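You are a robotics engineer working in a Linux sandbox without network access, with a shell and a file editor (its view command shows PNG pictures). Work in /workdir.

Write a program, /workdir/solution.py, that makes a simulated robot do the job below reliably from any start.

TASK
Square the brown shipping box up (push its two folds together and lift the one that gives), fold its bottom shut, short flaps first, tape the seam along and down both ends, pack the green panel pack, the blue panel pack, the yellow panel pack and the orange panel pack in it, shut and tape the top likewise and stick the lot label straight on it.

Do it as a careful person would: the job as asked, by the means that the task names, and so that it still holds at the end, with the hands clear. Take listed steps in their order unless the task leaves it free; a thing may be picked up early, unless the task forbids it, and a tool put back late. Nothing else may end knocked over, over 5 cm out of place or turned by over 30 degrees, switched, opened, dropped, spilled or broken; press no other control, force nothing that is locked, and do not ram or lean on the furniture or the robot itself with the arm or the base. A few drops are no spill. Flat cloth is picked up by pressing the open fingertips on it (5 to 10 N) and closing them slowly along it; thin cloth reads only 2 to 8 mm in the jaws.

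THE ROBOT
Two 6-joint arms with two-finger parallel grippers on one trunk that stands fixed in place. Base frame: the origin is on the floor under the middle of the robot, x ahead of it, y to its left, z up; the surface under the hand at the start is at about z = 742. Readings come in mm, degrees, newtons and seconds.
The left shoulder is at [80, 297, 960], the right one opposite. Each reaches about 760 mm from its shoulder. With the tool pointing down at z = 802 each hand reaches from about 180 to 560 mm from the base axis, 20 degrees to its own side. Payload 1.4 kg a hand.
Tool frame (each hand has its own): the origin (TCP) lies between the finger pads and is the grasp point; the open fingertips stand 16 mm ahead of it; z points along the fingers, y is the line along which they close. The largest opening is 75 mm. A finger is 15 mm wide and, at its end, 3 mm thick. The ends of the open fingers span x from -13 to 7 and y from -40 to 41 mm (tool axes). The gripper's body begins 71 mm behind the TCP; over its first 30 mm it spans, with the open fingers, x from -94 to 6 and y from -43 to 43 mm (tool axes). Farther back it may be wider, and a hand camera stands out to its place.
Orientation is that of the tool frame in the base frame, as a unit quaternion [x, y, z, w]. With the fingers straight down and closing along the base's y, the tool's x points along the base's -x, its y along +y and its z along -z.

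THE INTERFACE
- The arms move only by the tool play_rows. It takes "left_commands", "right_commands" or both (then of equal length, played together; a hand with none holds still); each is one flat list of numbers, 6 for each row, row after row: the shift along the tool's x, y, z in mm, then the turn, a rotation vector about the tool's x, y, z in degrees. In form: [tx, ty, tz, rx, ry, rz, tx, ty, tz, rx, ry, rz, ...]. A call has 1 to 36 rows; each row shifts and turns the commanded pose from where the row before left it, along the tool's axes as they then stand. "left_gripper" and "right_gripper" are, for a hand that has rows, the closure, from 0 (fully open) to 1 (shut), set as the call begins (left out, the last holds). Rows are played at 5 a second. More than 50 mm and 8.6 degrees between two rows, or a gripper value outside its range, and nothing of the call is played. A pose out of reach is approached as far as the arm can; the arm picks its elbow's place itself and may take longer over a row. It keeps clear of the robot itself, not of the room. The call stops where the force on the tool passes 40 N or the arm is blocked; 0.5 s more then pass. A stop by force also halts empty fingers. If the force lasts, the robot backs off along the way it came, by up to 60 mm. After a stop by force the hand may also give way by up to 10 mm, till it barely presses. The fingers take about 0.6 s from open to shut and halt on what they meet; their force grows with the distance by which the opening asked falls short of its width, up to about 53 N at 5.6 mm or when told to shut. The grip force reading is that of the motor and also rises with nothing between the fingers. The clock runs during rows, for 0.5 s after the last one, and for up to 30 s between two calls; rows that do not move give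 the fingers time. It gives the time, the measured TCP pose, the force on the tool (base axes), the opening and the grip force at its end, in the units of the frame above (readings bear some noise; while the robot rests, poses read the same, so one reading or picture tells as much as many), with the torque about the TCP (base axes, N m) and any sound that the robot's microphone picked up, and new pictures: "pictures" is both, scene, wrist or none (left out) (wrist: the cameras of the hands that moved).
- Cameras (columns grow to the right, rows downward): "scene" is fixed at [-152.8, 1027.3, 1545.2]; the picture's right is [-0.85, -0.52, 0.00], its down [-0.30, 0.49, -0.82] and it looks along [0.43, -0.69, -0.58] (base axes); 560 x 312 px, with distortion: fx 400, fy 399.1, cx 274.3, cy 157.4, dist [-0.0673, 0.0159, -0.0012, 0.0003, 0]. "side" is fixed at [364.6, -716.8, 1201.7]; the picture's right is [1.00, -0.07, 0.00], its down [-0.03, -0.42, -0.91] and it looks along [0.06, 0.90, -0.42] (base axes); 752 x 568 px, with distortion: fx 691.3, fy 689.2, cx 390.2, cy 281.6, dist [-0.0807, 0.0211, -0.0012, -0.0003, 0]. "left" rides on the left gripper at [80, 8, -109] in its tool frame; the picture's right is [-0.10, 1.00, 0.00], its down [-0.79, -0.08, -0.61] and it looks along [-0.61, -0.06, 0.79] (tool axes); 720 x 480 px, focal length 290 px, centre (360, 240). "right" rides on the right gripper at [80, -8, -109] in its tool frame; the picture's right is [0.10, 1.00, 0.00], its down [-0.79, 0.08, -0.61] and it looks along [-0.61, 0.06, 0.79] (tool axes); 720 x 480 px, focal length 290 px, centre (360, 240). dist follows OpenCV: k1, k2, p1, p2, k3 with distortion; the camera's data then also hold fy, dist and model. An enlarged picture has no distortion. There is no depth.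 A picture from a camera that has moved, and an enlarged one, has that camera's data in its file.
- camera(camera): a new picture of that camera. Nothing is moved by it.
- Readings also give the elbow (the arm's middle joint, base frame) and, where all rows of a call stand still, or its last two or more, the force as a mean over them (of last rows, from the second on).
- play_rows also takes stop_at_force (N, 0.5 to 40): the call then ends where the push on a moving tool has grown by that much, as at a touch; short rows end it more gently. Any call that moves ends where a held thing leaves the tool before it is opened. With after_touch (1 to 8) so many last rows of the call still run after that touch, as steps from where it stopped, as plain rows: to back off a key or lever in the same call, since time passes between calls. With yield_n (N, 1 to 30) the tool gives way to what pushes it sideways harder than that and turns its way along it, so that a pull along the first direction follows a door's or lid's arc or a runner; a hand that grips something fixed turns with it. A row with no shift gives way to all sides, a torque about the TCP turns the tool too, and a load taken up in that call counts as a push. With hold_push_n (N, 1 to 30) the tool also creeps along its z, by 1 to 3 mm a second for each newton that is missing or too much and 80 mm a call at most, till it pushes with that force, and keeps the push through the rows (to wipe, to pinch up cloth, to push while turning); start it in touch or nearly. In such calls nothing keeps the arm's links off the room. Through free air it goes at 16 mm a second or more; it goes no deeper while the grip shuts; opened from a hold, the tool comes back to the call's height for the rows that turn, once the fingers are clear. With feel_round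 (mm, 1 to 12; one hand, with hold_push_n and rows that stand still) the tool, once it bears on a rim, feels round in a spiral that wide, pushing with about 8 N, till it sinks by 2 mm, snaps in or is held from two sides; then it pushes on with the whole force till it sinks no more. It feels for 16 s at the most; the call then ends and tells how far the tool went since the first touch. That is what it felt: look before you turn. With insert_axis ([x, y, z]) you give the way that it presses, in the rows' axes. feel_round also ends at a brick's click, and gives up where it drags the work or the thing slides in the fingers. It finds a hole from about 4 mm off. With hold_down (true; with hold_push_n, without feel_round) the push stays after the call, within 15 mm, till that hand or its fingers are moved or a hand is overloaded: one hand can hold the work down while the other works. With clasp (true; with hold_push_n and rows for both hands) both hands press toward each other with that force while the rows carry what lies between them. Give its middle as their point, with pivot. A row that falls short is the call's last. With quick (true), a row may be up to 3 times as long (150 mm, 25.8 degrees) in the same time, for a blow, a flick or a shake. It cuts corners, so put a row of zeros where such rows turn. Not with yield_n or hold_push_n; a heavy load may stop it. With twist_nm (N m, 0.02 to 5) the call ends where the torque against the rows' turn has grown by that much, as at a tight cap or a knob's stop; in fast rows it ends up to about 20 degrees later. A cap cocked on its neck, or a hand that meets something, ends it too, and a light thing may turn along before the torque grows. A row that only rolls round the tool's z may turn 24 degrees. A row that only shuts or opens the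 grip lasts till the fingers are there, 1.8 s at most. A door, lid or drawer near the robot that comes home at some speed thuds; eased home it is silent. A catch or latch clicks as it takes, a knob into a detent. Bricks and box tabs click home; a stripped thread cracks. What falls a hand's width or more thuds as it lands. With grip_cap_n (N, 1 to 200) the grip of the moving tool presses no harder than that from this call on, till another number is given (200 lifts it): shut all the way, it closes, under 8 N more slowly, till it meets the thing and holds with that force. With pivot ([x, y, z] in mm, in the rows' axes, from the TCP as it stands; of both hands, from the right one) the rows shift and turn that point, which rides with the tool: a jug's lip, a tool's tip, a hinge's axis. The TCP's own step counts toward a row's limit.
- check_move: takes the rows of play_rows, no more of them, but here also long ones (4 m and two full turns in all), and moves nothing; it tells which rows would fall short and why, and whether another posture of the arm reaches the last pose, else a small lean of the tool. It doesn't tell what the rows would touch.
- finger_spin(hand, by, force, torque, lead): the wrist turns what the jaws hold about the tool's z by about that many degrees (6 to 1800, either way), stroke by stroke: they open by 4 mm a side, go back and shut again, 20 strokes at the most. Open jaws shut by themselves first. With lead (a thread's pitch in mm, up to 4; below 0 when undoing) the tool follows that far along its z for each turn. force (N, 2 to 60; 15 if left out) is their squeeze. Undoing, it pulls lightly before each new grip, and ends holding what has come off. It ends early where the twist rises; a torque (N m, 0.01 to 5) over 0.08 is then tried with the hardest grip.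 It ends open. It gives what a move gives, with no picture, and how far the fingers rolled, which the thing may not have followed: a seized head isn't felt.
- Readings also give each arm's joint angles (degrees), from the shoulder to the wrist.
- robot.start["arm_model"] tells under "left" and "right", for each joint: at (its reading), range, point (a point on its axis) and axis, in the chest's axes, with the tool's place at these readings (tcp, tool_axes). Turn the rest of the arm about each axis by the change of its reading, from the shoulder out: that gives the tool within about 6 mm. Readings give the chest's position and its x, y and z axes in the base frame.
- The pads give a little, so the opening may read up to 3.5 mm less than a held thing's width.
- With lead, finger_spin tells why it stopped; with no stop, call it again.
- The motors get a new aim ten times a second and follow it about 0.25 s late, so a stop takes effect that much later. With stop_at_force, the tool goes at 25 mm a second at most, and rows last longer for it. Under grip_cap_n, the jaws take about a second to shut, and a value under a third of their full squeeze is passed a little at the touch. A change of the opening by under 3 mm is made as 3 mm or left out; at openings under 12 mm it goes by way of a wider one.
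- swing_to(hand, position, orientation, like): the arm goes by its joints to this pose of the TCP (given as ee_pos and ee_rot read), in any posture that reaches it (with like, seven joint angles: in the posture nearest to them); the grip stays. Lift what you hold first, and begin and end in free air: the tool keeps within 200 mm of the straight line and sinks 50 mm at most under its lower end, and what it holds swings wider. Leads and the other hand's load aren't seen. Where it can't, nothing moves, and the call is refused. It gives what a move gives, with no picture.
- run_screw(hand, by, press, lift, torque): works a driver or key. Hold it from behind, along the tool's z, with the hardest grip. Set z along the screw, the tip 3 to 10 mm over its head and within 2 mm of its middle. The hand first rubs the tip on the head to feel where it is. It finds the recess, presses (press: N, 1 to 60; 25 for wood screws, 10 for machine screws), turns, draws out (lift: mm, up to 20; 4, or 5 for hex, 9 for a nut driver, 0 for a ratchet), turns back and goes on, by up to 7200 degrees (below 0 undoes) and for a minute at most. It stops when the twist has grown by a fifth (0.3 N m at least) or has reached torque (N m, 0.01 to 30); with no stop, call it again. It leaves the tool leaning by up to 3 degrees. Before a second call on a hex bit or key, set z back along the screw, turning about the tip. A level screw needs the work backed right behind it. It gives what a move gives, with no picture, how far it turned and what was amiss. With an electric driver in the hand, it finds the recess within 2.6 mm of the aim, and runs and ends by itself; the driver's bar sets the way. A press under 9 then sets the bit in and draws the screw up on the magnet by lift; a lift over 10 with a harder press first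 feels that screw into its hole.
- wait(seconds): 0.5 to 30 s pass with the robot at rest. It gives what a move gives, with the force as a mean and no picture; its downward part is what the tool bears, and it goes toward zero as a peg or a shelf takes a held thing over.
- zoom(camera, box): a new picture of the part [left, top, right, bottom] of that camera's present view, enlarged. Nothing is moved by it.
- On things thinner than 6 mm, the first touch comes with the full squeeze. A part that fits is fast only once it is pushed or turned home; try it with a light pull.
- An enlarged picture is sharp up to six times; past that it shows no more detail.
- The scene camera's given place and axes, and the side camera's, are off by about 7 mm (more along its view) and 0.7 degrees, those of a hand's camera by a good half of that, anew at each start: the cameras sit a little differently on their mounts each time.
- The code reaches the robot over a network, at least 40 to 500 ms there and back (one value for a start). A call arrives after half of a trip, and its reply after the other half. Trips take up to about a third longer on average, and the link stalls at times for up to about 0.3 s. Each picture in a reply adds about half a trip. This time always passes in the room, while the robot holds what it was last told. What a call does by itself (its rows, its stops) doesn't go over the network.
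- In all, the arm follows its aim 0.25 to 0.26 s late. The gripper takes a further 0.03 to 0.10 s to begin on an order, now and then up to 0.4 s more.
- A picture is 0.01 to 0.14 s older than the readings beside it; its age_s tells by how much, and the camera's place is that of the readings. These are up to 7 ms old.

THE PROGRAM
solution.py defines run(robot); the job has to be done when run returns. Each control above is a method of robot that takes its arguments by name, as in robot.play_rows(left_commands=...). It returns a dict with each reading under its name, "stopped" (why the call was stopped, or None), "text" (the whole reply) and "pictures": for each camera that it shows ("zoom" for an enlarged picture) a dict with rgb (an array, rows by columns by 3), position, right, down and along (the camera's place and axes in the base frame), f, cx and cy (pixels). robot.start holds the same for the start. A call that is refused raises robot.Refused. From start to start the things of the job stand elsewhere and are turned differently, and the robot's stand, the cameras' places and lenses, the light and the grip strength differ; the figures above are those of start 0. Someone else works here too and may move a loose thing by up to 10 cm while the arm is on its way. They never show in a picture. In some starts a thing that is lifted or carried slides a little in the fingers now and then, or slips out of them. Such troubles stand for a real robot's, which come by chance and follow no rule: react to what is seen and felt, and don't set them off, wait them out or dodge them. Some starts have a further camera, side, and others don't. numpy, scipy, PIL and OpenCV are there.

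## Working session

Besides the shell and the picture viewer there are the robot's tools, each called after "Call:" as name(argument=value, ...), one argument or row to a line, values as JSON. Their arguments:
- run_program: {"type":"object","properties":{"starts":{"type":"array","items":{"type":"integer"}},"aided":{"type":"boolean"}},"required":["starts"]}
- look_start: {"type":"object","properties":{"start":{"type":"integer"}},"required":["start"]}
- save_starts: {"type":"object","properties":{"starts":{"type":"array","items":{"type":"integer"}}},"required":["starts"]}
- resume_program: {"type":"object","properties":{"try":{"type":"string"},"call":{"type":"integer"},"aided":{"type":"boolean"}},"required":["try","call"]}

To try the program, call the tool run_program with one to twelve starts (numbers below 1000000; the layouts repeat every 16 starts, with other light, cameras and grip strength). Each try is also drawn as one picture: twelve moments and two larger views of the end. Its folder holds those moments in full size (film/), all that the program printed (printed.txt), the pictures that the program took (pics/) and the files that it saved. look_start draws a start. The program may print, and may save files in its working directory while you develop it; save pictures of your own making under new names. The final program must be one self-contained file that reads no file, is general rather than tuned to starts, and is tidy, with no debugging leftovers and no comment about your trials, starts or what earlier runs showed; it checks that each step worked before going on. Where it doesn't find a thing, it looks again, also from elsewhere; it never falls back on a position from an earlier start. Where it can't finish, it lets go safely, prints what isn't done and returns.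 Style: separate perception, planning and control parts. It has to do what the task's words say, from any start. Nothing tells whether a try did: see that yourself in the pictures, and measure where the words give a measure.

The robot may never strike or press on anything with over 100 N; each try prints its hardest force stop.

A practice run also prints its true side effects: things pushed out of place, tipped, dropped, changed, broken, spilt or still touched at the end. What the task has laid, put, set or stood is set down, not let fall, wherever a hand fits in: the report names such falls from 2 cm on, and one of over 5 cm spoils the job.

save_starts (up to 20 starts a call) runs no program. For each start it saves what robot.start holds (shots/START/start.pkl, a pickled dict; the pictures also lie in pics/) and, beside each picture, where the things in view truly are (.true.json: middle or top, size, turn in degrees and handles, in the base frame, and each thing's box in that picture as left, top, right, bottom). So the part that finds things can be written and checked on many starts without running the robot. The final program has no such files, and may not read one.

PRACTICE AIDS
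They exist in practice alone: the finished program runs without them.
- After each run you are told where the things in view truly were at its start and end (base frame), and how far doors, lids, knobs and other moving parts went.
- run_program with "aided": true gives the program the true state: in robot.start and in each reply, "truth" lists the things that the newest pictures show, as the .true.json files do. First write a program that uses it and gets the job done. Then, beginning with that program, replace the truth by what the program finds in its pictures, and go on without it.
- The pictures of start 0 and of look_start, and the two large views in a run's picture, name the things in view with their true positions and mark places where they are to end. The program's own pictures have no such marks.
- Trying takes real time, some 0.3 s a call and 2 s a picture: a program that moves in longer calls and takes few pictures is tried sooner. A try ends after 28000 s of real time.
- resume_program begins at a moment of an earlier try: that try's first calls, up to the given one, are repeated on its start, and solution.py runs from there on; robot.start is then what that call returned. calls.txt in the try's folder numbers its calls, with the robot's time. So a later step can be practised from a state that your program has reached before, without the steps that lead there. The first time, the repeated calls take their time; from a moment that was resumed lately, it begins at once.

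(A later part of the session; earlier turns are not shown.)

```bash
cd /workdir && wc -l src/*.py
```

```text
   138 src/10_geometry.py
   109 src/20_arm.py
   150 src/25_things.py
   108 src/30_view.py
   192 src/40_calibration.py
   130 src/45_fitting.py
   169 src/47_scene.py
   343 src/55_strokes.py
   124 src/60_clearance.py
   361 src/65_planner.py
   190 src/70_control.py
   201 src/80_worker.py
   568 src/90_job.py
  2783 total
```

View /workdir/runs/121_start216/film.png

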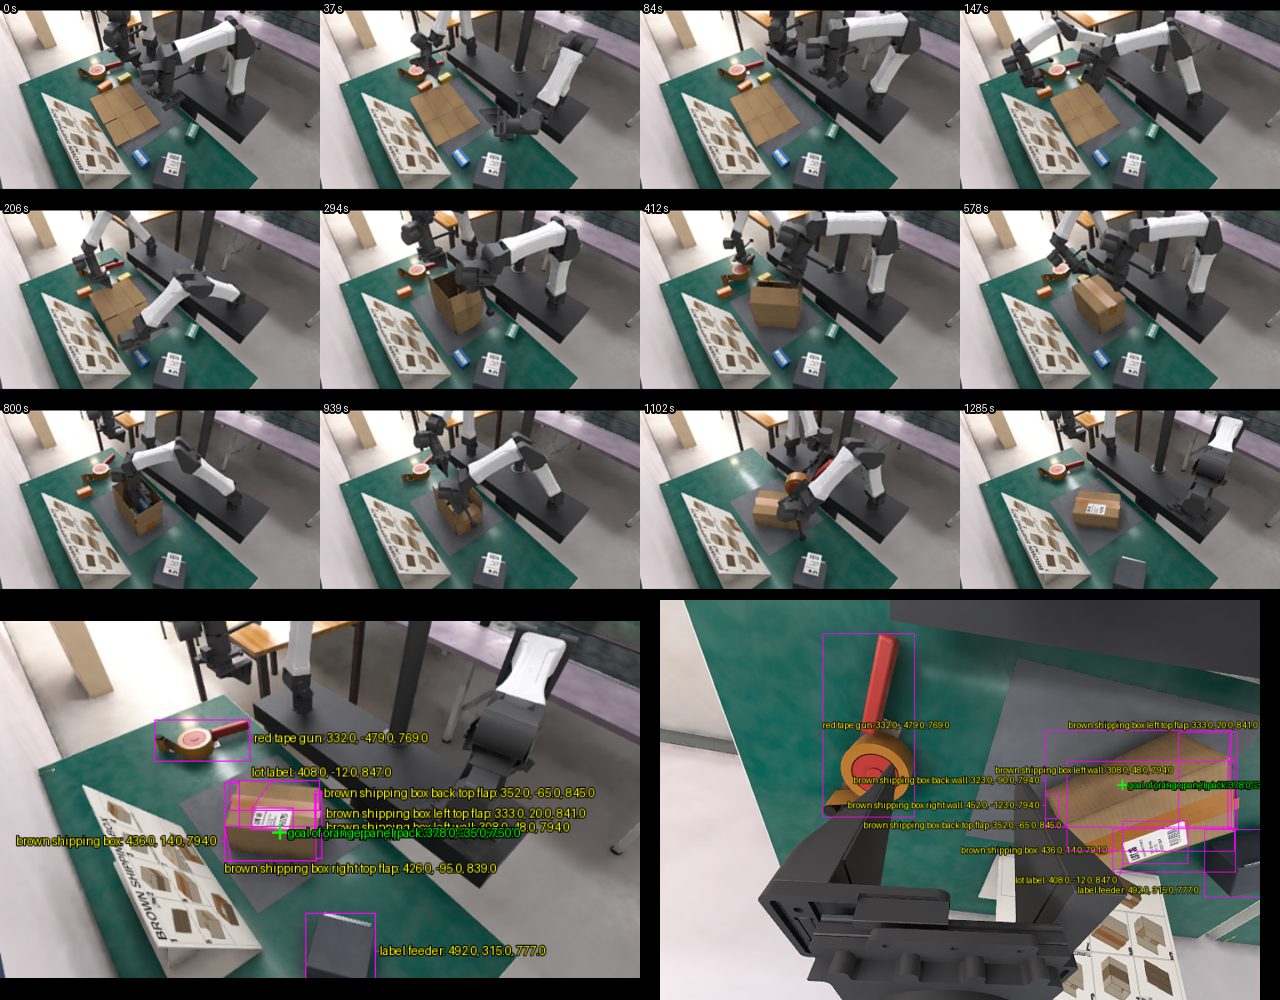

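View /workdir/runs/121_start227/film.png

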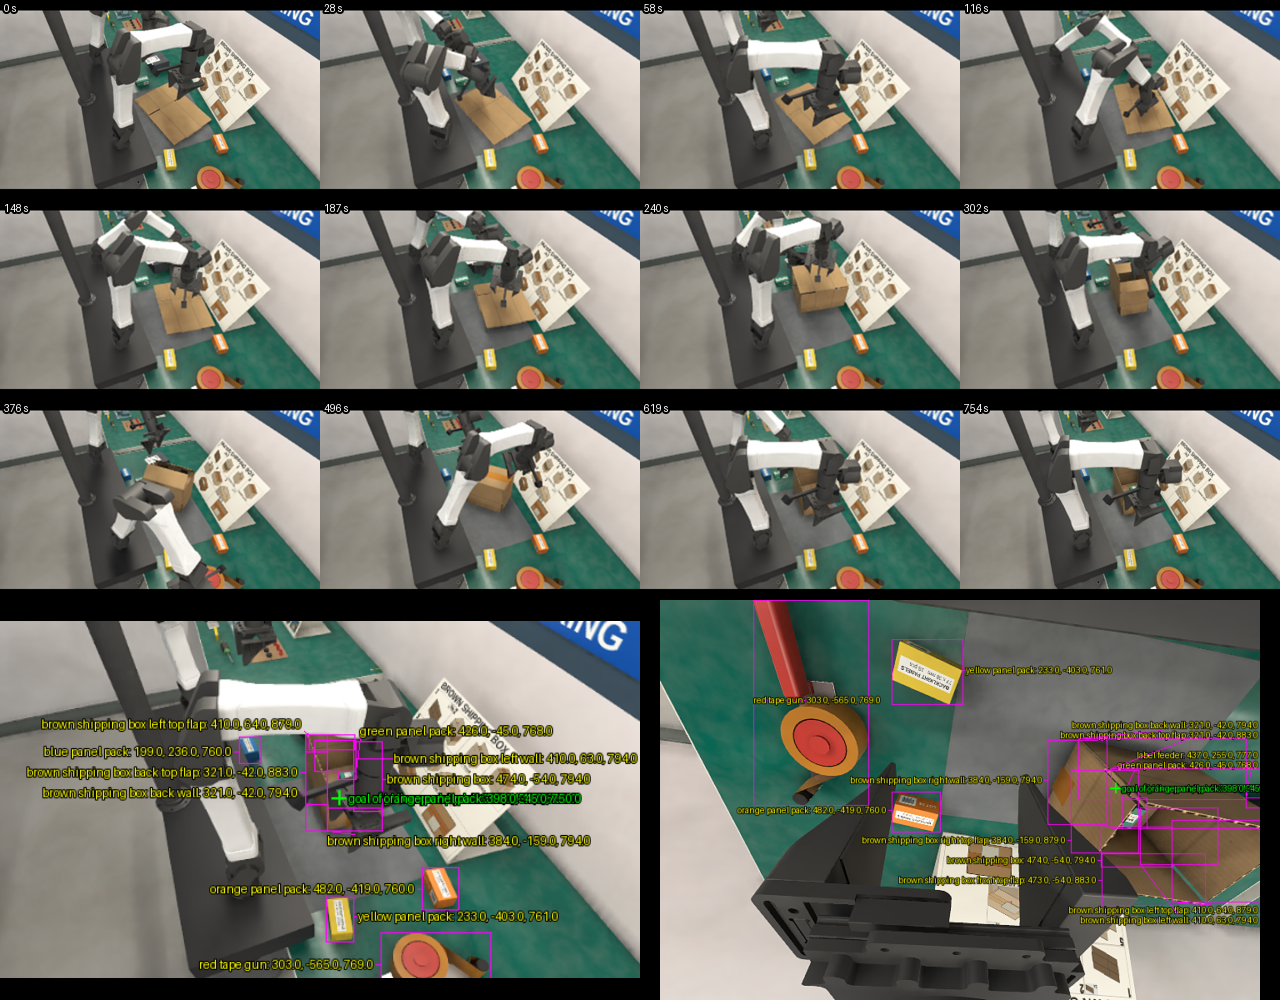

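```bash
cd /workdir && cat src/90_job.py | head -330
```

```text
# ======================================================================================
# Control: the job
# ======================================================================================


class Job(Worker):
    """The steps of the job; each one looks before it acts and checks what it has done."""

    def __init__(self, robot):
        super().__init__(robot)
        self.spot = self.room = self.gun_home = self.label_place = None
        self.packed, self.tape_unchecked = [], False

    def steps(self):
        return [('look the table over', self.survey), ('square the box up', self.square), ('stand it bottom up', self.stand_up),
                ('fold the bottom shut', self.fold_bottom), ('tape the bottom', partial(self.tape, self.fold_bottom)),
                ('turn the box upright', self.flip),
                *[('pack the %s panel pack' % colour, partial(self.pack, colour)) for colour in PACK_COLOURS],
                ('fold the top shut', self.fold_top), ('tape the top', partial(self.tape, self.fold_top)),
                ('put the tape gun back', self.return_gun),
                ('lay the lot label on', self.lay_label), ('press it down', self.press_label), ('take the hands clear', self.finish)]

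    # ---- getting ready

    def calibrate(self):
        """Measures both arms' errors by viewing the still scene from many postures; gives the scene's points."""
        rig, postures = self.rig, np.array(CALIBRATION_POSTURES, float)
        for hand in sorted(HANDS, key=lambda hand: -SIDE[hand] * rig.tool(hand).p[1]):
            rig.arms[hand].errors[:] = 0
            rig.travel(hand, rig.arms[hand].forward(postures[0]), self.scene.blocks(), WIDEST)
        views = []
        for posture in postures:
            rig.sweep({hand: [posture] for hand in HANDS})
            views += rig.look(*HANDS)
        points, sound = calibrate_arms(rig.arms, views)
        if not sound:
            raise Setback('the arms could not be calibrated')
        return points

    def survey(self):
        self.scene.fixed = FURNITURE + [find_card(self.calibrate()), NOT_YET_SEEN[1]]
        views = self.look_around()
        for name in self.scene:
            self.note(name, views)
        error = height_error(self.scene, views)
        for arm in self.rig.arms.values():
            arm.errors[8] -= error
        for view in views:
            view.place()
        for name in self.scene:
            self.find(name, views)
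        self.scene.fixed, self.scene.table = self.scene.fixed[:-1], find_table(views)
        self.spot, self.room = self.plan.work_spot()
        self.gun_home = self.scene['tape gun'].pose

    def hand_for(self, colour):
        return 'left' if self.locate(colour).pose.p[1] > self.spot.p[1] else 'right'

    def take_pack(self, hand, colour, tilts):
        self.take(hand, colour, lambda thing: need(*self.plan.pack_grip(thing, hand, tilts), 'grip the %s' % title(colour), -10))

    def free_pack(self, hand, colour):
        """Pushes a pack away from whatever keeps the fingers from closing round it."""
        goal, motion = self.plan.freeing(self.scene[colour], hand)
        self.go(hand, motion.steps[0], 0)
        self.rig.move(hand, *motion.steps[1:], step=8)
        self.scene[colour].pose = goal
        self.face(hand, goal.p, heading(outward(hand, goal.p)), 230, 62)
        self.find(colour, self.rig.look(hand))

    def move_pack(self, colour, room):
        """Sets a pack down out of the way, where it is easy to pick up."""
        hand = self.hand_for(colour)
        if self.plan.pack_grip(self.scene[colour], hand, ANY_TILT)[1] < -8:
            self.free_pack(hand, colour)
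        self.take_pack(hand, colour, ANY_TILT)
        load = self.rig.loads[hand]
        grips = [load.grip, Pose(load.grip.p, axes(-EZ, load.grip.R[:, 0] * EX))]
        self.set_down(hand, self.plan.parking(load.thing, hand, grips, room, range(0, 360, 45)))

    def make_room(self, room):
        for name in self.plan.in_the_way(room):
            self.persist(self.turn_gun if name == 'tape gun' else partial(self.move_pack, name), np.vstack([room, self.room]))

    # ---- squaring the box up

    def square(self):
        """Opens the flat box and works its corners till they stay square."""
        box = self.see_box(sleeve(self.scene['box'].joints[0]))
        for height in (-1, -2.3, .2, -1.6, -.4, -3, -1, -2, 0):
            box, shift = self.lay_sleeve_out(box)
            if box.joints[0] < 5:
                self.part_folds(box.pose, height)
                box = self.see_box(sleeve(12))
            else:
                self.raise_fold(box.pose, box.joints[0], shift)
                box = self.see_box(sleeve(88), box.pose @ Pose(EX * shift))
            if box.joints[0] > 82:
                return
        raise Failure('the box does not open')

    def lay_sleeve_out(self, box):
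        """Draws the flat box to where both hands reach its folds, and clears the room round it."""
        for may_drag in (True, True, False):
            goal, shift, room = self.plan.squaring_plan(box.pose, self.spot, may_drag and box.joints[0] < 5)
            self.make_room(room)
            if goal is box.pose:
                return box, shift
            self.perform([Motion(hand, dragging_path(box.pose, goal, hand)) for hand in HANDS], 7)
            box = self.see_box(pose=goal)

    def part_folds(self, flat, height):
        """Pushes the folds together, harder and harder, and lifts the right one; that takes a push right on its crease."""
        rig = self.rig
        for hand, step in fold_pinch(flat, 2, 0, 12).items():
            self.go(hand, step.moved(EZ * 30), 0)
        self.confirm_box()
        height += self.feel_height(flat)

        def pinch(*how):
            left, right = fold_pinch(flat, *how).values()
            return {'left': [left], 'right': [right.moved(EZ * height)]}

        def closing():
            return sum(rig.overshoot(hand) for hand in HANDS)
        rig.follow(pinch(2, 0, 12), step=7)
        rig.settle('right', .7)
        for force in (1, 5):
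            rig.follow(pinch(2, force), step=4)
        slack = closing()
        for force in (8, 11, 14, 17, 20) if slack < 18 else ():
            rig.follow(pinch(30, force), step=4)
            if closing() > np.clip(slack, -4, 8) - 7:
                rig.follow(together([fold_raising(flat, angle, fold_lift) for angle in (50, 62)]), step=7)
                break
        rig.follow(together([fold_pinch(flat, 30, 2), fold_pinch(flat, 12, 0, 12)]), step=8)
        rig.follow({hand: [rig.target(hand).moved(EZ * 40)] for hand in HANDS})

    def feel_height(self, flat):
        """How much higher than expected the right fingertip finds the flat box's top."""
        rig = self.rig
        top = [fold_lift(flat @ Pose((-165, 0, 4.5 + above)), 2, -EZ * force) for above, force in ((20, 0), (0, 0), (0, 4))]
        rig.move('right', top[0])
        rig.move('right', *top[1:], step=6, rest=1)
        error = np.clip(-rig.overshoot('right'), -6, 6)
        rig.move('right', top[0], fold_pinch(flat, 2, 0, 12)['right'].moved(EZ * 25))
        return error

    def raise_fold(self, flat, angle, shift):
        """Raises the right fold and bends the corners past square, so that they spring back to it."""
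        strokes = squaring_strokes(flat, shift, angle)
        for hand, opening in zip(HANDS, (0, HOOK_OPENING)):
            self.go(hand, strokes['ready'][hand][0], opening)
        self.confirm_box()
        for name, stroke in strokes.items():
            self.rig.follow(stroke, step=14 if name == 'leave' else 8, rest=4 * (name == 'bend'))
            if name == 'shift' and not self.finish_shift(stroke):
                self.rig.follow({hand: (strokes['ready'][hand] + strokes['raise'][hand])[::-1] for hand in HANDS}, step=8)
                break

    def finish_shift(self, stroke):
        """Repeats the shift with the left fingertip higher if that is caught, as on the mat's edge; tells whether it got there."""
        rig, (left, right) = self.rig, stroke.values()
        for lift in (15, 24):
            if rig.overshoot('left') < -20:
                rig.follow({'left': left[:1] + [step.moved(EZ * lift) for step in left], 'right': right[:1] + right}, step=8)
        return rig.overshoot('left') > -25

    def stand_up(self):
        tube = self.see_box()
        if self.plan.both(self.plan.roll, tube.pose, self.spot, *MOVABLE)[1] < -8:
            goal = self.plan.rolling_start(tube.pose, self.spot)
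            self.move_box(self.plan.align, goal, 'turn the sleeve')
            self.see_box(pose=goal)
        self.move_box(self.plan.roll, self.spot, 'stand the box up')
        standing = standing_box(UPTURNED_RIM, spread=6, variants=[partial(sleeve, 88)])
        if self.see_box(standing, at_height(self.spot, UPTURNED_RIM)) is not standing:
            raise Setback('the box has not stood up')
        self.scene.put(standing_box(UPTURNED_RIM), standing.pose)

    def move_box(self, way, goal, what):
        motions = need(*self.plan.both(way, self.scene['box'].pose, goal, *MOVABLE), what, -8)
        self.make_room(np.vstack([self.plan.swept(motions), self.room]))
        self.perform(motions)

    def turn_box(self, yaw, tolerance):
        """Turns the standing box on the spot with a fingertip at each of two opposite corners."""
        for _ in range(ATTEMPTS):
            box = self.scene['box'].pose
            if abs(wrap(yaw - box.yaw)) < tolerance:
                return
            across = level((yaw + box.yaw) / 2 + 90)
            goal = flat_pose(box.p + across * np.clip((self.spot.p - box.p) @ across, -15, 15), yaw)
            motions, score = self.plan.both(self.plan.spin, box, goal)
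            if score < 8:
                motions, score = max((motions, score), self.plan.both(self.plan.spin, box, flat_pose(box.p, yaw), ends=True),
                                     key=lambda plan: plan[1])
            self.perform(need(motions, score, 'turn the box'))
            self.see_box(pose=goal)

    def slide_box_back(self):
        self.turn_box(facing_robot(*self.scene['box'].pose.p[:2]).yaw, 8)
        self.move_box(self.plan.shove, self.spot, 'slide the box back')
        return self.see_box(pose=at_height(self.spot, self.scene['box'].z))

    def box_on_spot(self):
        """Looks at the standing box, and slides it back to the work spot if it has strayed."""
        box = self.see_box()
        return self.slide_box_back() if at_height(self.spot, box.z).gap(box.pose)[0] > 45 else box

    def flip(self):
        self.turn_box(facing_robot(*self.see_box().pose.p[:2]).yaw, 4)
        if self.plan.both(self.plan.flip, self.scene['box'].pose, self.spot, *MOVABLE)[1] < 0:
            self.slide_box_back()
        self.move_box(self.plan.flip, self.spot, 'turn the box over')
        box = self.see_box(standing_box(UPRIGHT_RIM), at_height(self.spot, UPRIGHT_RIM)).pose
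        if shows_taped_top(self.rig.look(*HANDS), at_height(box, UPTURNED_RIM)):
            self.scene.put(standing_box(UPTURNED_RIM, 90, 90), at_height(box, UPTURNED_RIM))
            raise Setback('the box has not turned over')

    # ---- folding flaps

    def crease(self, box, hands, start):
        """Bends short flaps from this angle far down into the box, so that they spring back to about level."""
        rig = self.rig
        rig.follow({hand: [short_flap(box, hand, a, force=4.5) for a in [*range(start, 161, 10), 166]] for hand in hands}, step=10, rest=3)
        rig.follow({hand: [short_flap(box, hand, a) for a in range(156, 55, -10)]
                    + [short_flap(box, hand, 55, 60), short_flap(box, hand, 10, 100)] for hand in hands}, step=14)

    def fold_long(self, box, hands):
        """Folds long flaps down, the near one ahead, pressing as hard as each crease asks; tells whether they went."""
        rig, at = self.rig, partial(long_flap, box.pose)
        angles = {hand: long_flap_angles(box)[hand] for hand in hands}
        before = {hand: max(angle - 18, -10) for hand, angle in angles.items()}
        forces = dict.fromkeys(hands, 5.5)
        for hand in hands:
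            self.go(hand, at(hand, before[hand], 0, 95), FLAP_OPENING[hand])
        rig.follow({hand: [at(hand, before[hand])] for hand in hands}, step=10)
        for _ in range(20):
            limits = {'left': angles.get('right', 90) / 1.3 if angles.get('right', 90) < 80 else 90, 'right': angles.get('left', 90) * 1.3}
            aims = {hand: min(angles[hand] + 13, limits[hand] + 13, 90) for hand in hands}
            rig.follow({hand: [at(hand, aims[hand], forces[hand])] for hand in hands}, step=8)
            for hand in hands:
                lag = -rig.overshoot(hand)
                angles[hand], forces[hand] = aims[hand] - lag, forces[hand] + lag / 7
            if max(angles[hand] - aims[hand] for hand in hands) > 30 or max(forces.values()) > 13:
                break
            if min(angles.values()) > 75:
                rig.follow({hand: [at(hand, 90, forces[hand] + 1)] for hand in hands}, step=8, rest=2)
                return True
        rig.follow({hand: [at(hand, min(aims[hand], 45), radius=80), at(hand, 0, radius=110)] for hand in hands}, step=12)
        return False

    def let_flaps_go(self, box):
        self.rig.follow({hand: [long_flap(box, hand, a, max(0, a - 48) / 7) for a in range(90, 29, -10)]
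                         + [long_flap(box, hand, 30, 0, 95, 70)] for hand in HANDS}, step=10)
        if self.see_box(standing_box(box.p[2], 80, 48)).joints[3:].min() < 35:
            raise Setback('a long flap has not stayed folded')

    def start_short_flaps(self, box):
        """Bends both short flaps in far enough that they stay between the long ones and brace the open box."""
        at = partial(short_flap_start, box)
        for hand in HANDS:
            self.go(hand, at(hand, -12, 0, 100), PAD_OPENING)
        self.confirm_box()
        self.rig.follow({hand: [at(hand, a, np.clip(a / 5, 0, 3.3)) for a in range(-12, 70, 9)]
                         + [at(hand, 50), at(hand, 20), at(hand, 10, 0, 95)] for hand in HANDS}, step=8)

    def fold_bottom(self):
        box = self.box_on_spot()
        if not any(long_flap_angles(box).values()):
            if box.joints[1:3].min() < 25:
                self.start_short_flaps(box.pose)
            for hand in HANDS:
                self.go(hand, short_flap(box.pose, hand, 10, 100), 0)
            self.rig.follow({hand: [short_flap(box.pose, hand, 25)] for hand in HANDS}, step=14)
            self.crease(box.pose, HANDS, 60)
            box = self.see_box(standing_box(UPTURNED_RIM, 85, 0))
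        if not self.fold_long(box, HANDS):
            raise Setback('the long flaps are blocked')
        self.let_flaps_go(box.pose)

    def fold_top(self):
        """The packs leave room to crease the right short flap only; the left one is held down till a long flap covers it."""
        rig, box = self.rig, self.box_on_spot()
        at = {'left': partial(short_flap, box.pose, 'left', aside=28), 'right': partial(short_flap, box.pose, 'right')}
        short_first = not any(long_flap_angles(box).values())
        if short_first:
            for hand in HANDS:
                self.go(hand, at[hand](-30, 55), 0)
            self.confirm_box()
            rig.follow({hand: [at[hand](a, force=np.clip(a / 5, 0, 4.5)) for a in range(-10, 91, 10)] for hand in HANDS}, step=10)
            rig.move('left', at['left'](96, 40, 5, 19), at['left'](96, 40, 14, 19), step=8)
            self.crease(box.pose, ['right'], 100)
            rig.move('left', at['left'](96, 40, 0, 25), at['left'](96, 60, 0, 30), at['left'](96, 60, 19, 30), step=8)
        if not self.fold_long(box, ['right']):
            raise Setback('the near flap is blocked')
        rig.move('right', *[long_flap(box.pose, 'right', 90, force, 38, 17) for force in (8, 19)], step=8)
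        if short_first:
            rig.move('left', at['left'](90, 60, 0, 30), at['left'](60, 80, 0, 30), at['left'](10, 110), step=12)
        if not self.fold_long(box, ['left']):
            raise Setback('the far flap is blocked')
        self.let_flaps_go(box.pose)

    # ---- packing

    def pack(self, colour):
        x, y, layer = PACK_SLOTS[len(self.packed)]
        slot = x, y, MAT_Z + 2 * BOARD + (self.packed[-2].size[2] if layer else 0)
        if self.scene[colour].pose or not self.lies_in_box(colour, slot):
            if not self.lies_in_box(colour, slot, self.put_in(colour, slot)):
                raise Setback('the %s is not seen in the box' % title(colour))
        self.packed.append(self.scene.pop(colour))

    def lies_in_box(self, colour, slot, views=()):
        """Whether these views, or else a look straight down, show a pack in the box."""
        box, top = self.scene['box'].pose, slot[2] + self.scene[colour].size[2]
        if not shows_pack(views, colour, box, top):
            self.face('right', box.p, box.yaw + 150, 270, 78)
            views = self.rig.look('right')
        return shows_pack(views, colour, box, top)

    def put_in(self, colour, slot):
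        """Sets a pack down in its slot; gives a view of it from above."""
        rig, hand = self.rig, self.hand_for(colour)
        if self.plan.pack_grip(self.scene[colour], hand, UPRIGHT)[1] < 0:
            self.move_pack(colour, self.room)
        self.take_pack(hand, colour, UPRIGHT)
        box = self.see_box().pose
```

```bash
cd /workdir && sed -n 331,570p src/90_job.py
```

```text
        def way_in():
            self.check_load(hand)
            return need(*self.plan.packing(box, hand, rig.loads[hand], slot), 'reach into the box').steps
        entry, *inside = way_in()
        self.go(hand, entry, then=inside)
        *way, low, standing = way_in()
        rig.move(hand, *way, step=12)
        rig.settle(hand)
        rig.move(hand, low, step=9)
        rig.move(hand, standing, step=4)
        if rig.tool(hand).p[2] - standing.pose.p[2] > 15:
            rig.move(hand, *way[::-1], step=12)
            raise Setback('the %s does not go down' % title(colour))
        self.release(hand, rig.opening(hand) + 9)
        rig.move(hand, *way[::-1], step=15)
        return rig.look(hand)

    # ---- taping

    def fetch_gun(self):
        """Draws a gun that lies too far out, or leans on something, to a better place in a loose grip."""
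        tool = self.take('right', 'tape gun', lambda gun: need(*self.plan.fetching_grip(gun), 'fetch the tape gun'), LOOSE_GRIP)
        load = self.rig.loads['right']
        load.centre, shift = 0 * EZ, self.plan.fetching(load.thing, tool)
        self.rig.move('right', withdrawn(tool, 30).moved(shift), tool.moved(shift), step=8)
        self.let_lie('right', tape_gun() if load.thing.rest == 'leaning' else load.thing, load.thing.source.moved(shift))

    def topple_gun(self):
        motion = need(*self.plan.toppling(self.scene['tape gun']), 'tip the tape gun over')
        self.go('right', motion.steps[0], 0)
        self.rig.move('right', *motion.steps[1:], step=8)
        self.scene.put(tape_gun(), None)

    def lift_gun(self, *places):
        """Takes the gun in a grip that can lay it at these places."""
        if self.plan.carry_grip(self.locate('tape gun'))[1] < -8:
            self.fetch_gun()
        self.take('right', 'tape gun', lambda gun: need(*self.plan.carry_grip(gun, *places), 'grip the tape gun', -8))
        load = self.rig.loads['right']
        camera_over_tail = load.grip.R[0, 0] < 0
        return self.check_gun() if camera_over_tail else load

    def turn_gun(self, room):
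        """Lays the gun out of the way, turned so that the wrist can take it in its working grip, or else put it right side up."""
        load = self.lift_gun()
        grips, bearings = ([WORK_GRIP], (76, 90, 104)) if load.thing.rest == 'flat' else ([TAIL_GRIP, *righting_path()], (120, 135, 150))
        self.set_down('right', self.plan.parking(load.thing, 'right', [load.grip, *grips], room, (*bearings, *np.negative(bearings))))

    def upright_gun(self):
        """Finds the gun; after a fall it is laid flat, and if the plate is then up, swung over by its tail in a loose grip."""
        if self.locate('tape gun').rest == 'leaning':
            self.fetch_gun()
        if self.locate('tape gun').rest == 'standing':
            self.topple_gun()
        if self.locate('tape gun').rest == 'overturned':
            self.turn_gun(self.room)
            self.take('right', 'tape gun', lambda gun: TAIL_GRIP, LOOSE_GRIP)
            load = self.rig.loads['right']
            load.centre, path = 0 * EZ, [load.thing.source @ pose for pose in righting_path()]
            self.rig.move('right', *path, step=12)
            self.let_lie('right', tape_gun(), at_height(path[-1] @ Pose(R=turn(EZ, 180)) @ TAIL_GRIP.inv(), GUN_Z))
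        if self.scene['tape gun'].rest != 'flat':
            raise Setback('the tape gun does not lie on its plate')
        return self.scene['tape gun']

    def tape(self, fold_again):
        if not self.tape_unchecked:
            if self.box_on_spot().joints[3:].min() < 30:
                self.turn_box(self.spot.yaw, 8)
                fold_again()
            self.turn_box(TAPING_YAW, 7)
            gun = self.take_gun_to_work()
            self.lay_tape(self.see_box().pose)
            self.tape_unchecked = True
            self.set_down('right', gun.source)
        self.locate('tape gun')
        holds, self.tape_unchecked = self.tape_holds(), False
        if not holds:
            raise Setback('the tape does not run all along the seam and down both ends')

    def tape_holds(self):
        yaw = self.scene['box'].pose.yaw
        views = self.watch_box((yaw - 10, yaw + 140))
        box = self.find('box', views)
        self.face('right', box.pose @ (HALF_LENGTH, 0, -28), box.pose.yaw + 160, 230, 40)
        return box.joints[3:].min() > 78 and not (tape_contrasts(box.pose, views + self.rig.look('right')) < TAPE_CONTRAST).any()

    def take_gun_to_work(self):
        gun = self.upright_gun()
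        if self.plan.gripping(gun, gun.pose, 'right', WORK_GRIP) < 3:
            self.persist(self.turn_gun, self.room)
            self.upright_gun()
        self.take('right', 'tape gun', lambda gun: WORK_GRIP)
        self.rig.shift('right', EZ * (GUN_LIFT - 55), step=15)
        return self.check_gun().thing

    def check_gun(self):
        if not self.check_load('right'):
            raise Setback('the tape gun has slid in the fingers')
        return self.rig.loads['right']

    def lay_tape(self, box):
        """Rolls tape up the right end, along the seam and down the left end, while the left hand holds the flaps and the box."""
        rig = self.rig
        steady = need(*self.plan.steadying(box, rig.loads['right']), 'hold the box for taping').steps
        self.go('right', taping_strokes(box, rig.loads['right'].grip)['ready'][0])
        self.check_gun()
        self.go('left', seam_hold(box, 80), WIDEST)
        rig.move('left', seam_hold(box, 45), seam_hold(box, 30, 11), seam_hold(box, 0, 11), step=8, rest=2)
        self.scene.put(standing_box(box.p[2], 90, 90, 10), box)
        strokes = taping_strokes(box, self.check_gun().grip)
        self.roll_on(strokes['up'])
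        self.roll_on(strokes['over'])
        rig.move('left', seam_hold(box), seam_hold(box, 30), step=12)
        self.go('left', steady[0], 0)
        rig.move('left', *steady[1:], step=8)
        rig.move('right', *strokes['along'], step=8)
        self.roll_on(strokes['down'] + strokes['cut'])
        rig.move('left', *steady[1::-1], step=12)
        rig.travel('left', self.rest_pose('left'), self.scene.blocks())
        rig.move('right', *strokes['off'], step=14)

    def roll_on(self, stroke):
        """Presses the roller on where the stroke begins to press, and shifts the rest to where the surface is felt to be."""
        rig = self.rig
        pressed = next(k for k, step in enumerate(stroke) if step.push.any()) + 2
        rig.move('right', *stroke[:pressed], step=8)
        beyond = rig.overshoot('right')
        if beyond > 20:
            raise Setback('the roller finds nothing to press on')
        felt = unit(stroke[pressed].push) * np.clip(beyond, -5, 8)
        rig.move('right', *[step.moved(felt) for step in stroke[pressed:]], step=8)

    def return_gun(self):
        gun = self.upright_gun()
        if moved_much(self.gun_home, gun.pose, 15, 8):
            if self.plan.carry_grip(gun, self.gun_home)[1] < -8:
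                self.turn_gun(self.room)
            self.lift_gun(self.gun_home)
            if moved_much(self.gun_home, self.set_down('right', self.gun_home).pose, 25, 12):
                raise Setback('the tape gun does not lie where it lay')

    # ---- labelling

    def lay_label(self):
        if self.label_place:
            return
        rig, box = self.rig, self.see_box().pose
        if not rig.loads['left']:
            self.peel_label(box)
        for _ in range(2):
            place, pitch = need(*self.plan.label_place(box, rig.loads['left'].grip), 'lay the label on')
            over, *lowering = label_lowering(place, pitch)
            self.square_label(over)
        self.hand_label_over(place, [pose @ rig.loads['left'].grip for pose in lowering])

    def peel_label(self, box):
        rig, where = self.rig, self.scene['lot label'].pose.p
        self.face('left', where, heading(outward('left', where)), 230, 62)
        label = self.find('lot label', rig.look('left'))
        bearing, way, tilt = need(*self.plan.label_pinch(label, box), 'take the label')
        ready, pinch, *off = peeling_path(label.pose, label_grip(bearing, way, tilt))
        self.go('left', ready, LABEL_OPENING)
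        rig.settle('left')
        rig.move('left', pinch, step=8)
        rig.settle('left')
        rig.grip('left', 0)
        rig.move('left', *off, step=6)
        rig.loads['left'] = Load(label, label_grip(bearing, way))

    def square_label(self, over):
        """Brings the label to this pose over its place, as the right camera sees it from above."""
        rig, label, grip = self.rig, self.scene['lot label'], self.rig.loads['left'].grip
        self.go('left', over @ grip)
        self.face('right', over.p, over.yaw - 130, 220, 72)
        twist = label_twist(label, rig.look('right'), rig.tool('left') @ grip.inv())
        rig.loads['left'] = twist and Load(label, twist.inv() @ grip)
        if not twist:
            raise Setback('the label is not in the fingers')
        rig.move('left', over @ rig.loads['left'].grip, step=8)
        rig.settle('left')

    def hand_label_over(self, place, lowering):
        """Lays the label down, and lets go of it while a right fingertip holds it on the box."""
        rig = self.rig
        rig.move('left', *lowering, step=5)
        rig.loads['left'], self.label_place = None, place
        try:
            dab = label_dab(place, self.come_to_dab(), 25)
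            rig.move('right', *dab[1:4], step=8)
        finally:
            rig.grip('left', 8)
        near, *farther = label_leaving(lowering[-1])
        rig.move('left', near, step=4)
        rig.move('left', *farther, step=10)
        rig.move('right', *dab[4:], step=8)

    def come_to_dab(self):
        R = need(*self.plan.dabbing(self.label_place, self.rig.spheres('left')), 'press the label on', -15)
        self.go('right', label_dab(self.label_place, R, 25)[0], 0)
        return R

    def press_label(self):
        self.go('left', self.rest_pose('left'))
        R = self.come_to_dab()
        self.rig.move('right', *[step for y in (25, 0, -30) for step in label_dab(self.label_place, R, y)], step=8)
        views = self.watch_box()
        stuck = fit_shape(self.scene['lot label'].shape, views, self.label_place)
        if not stuck.sound() or abs(wrap(stuck.pose.yaw - self.find('box', views).pose.yaw, 90)) > 8:
            raise Failure('the label does not lie straight on the box')

    def finish(self):
        for hand in HANDS:
            self.go(hand, self.rest_pose(hand))

    def give_up(self):
        """Sets down what the hands hold and takes them out of the way."""
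        self.recover()
        if self.rig.loads['left']:
            self.go('left', (self.scene['lot label'].pose @ self.rig.loads['left'].grip).moved(EZ * 15))
            self.release('left', LABEL_OPENING)
        self.finish()


def run(robot):
    job = Job(robot)
    steps = job.steps()
    try:
        while steps:
            job.persist(steps[0][1])
            steps.pop(0)
        print('The box is packed, taped and labelled.')
    except Exception as failure:        # whatever the cause, the hands must let go
        print('Stopped because %s. Not done: %s.' % (failure, '; '.join(name for name, _ in steps)))
        try:
            job.persist(job.give_up)
        except Exception as failure:
            print('The hands could not be cleared because %s.' % failure)
```

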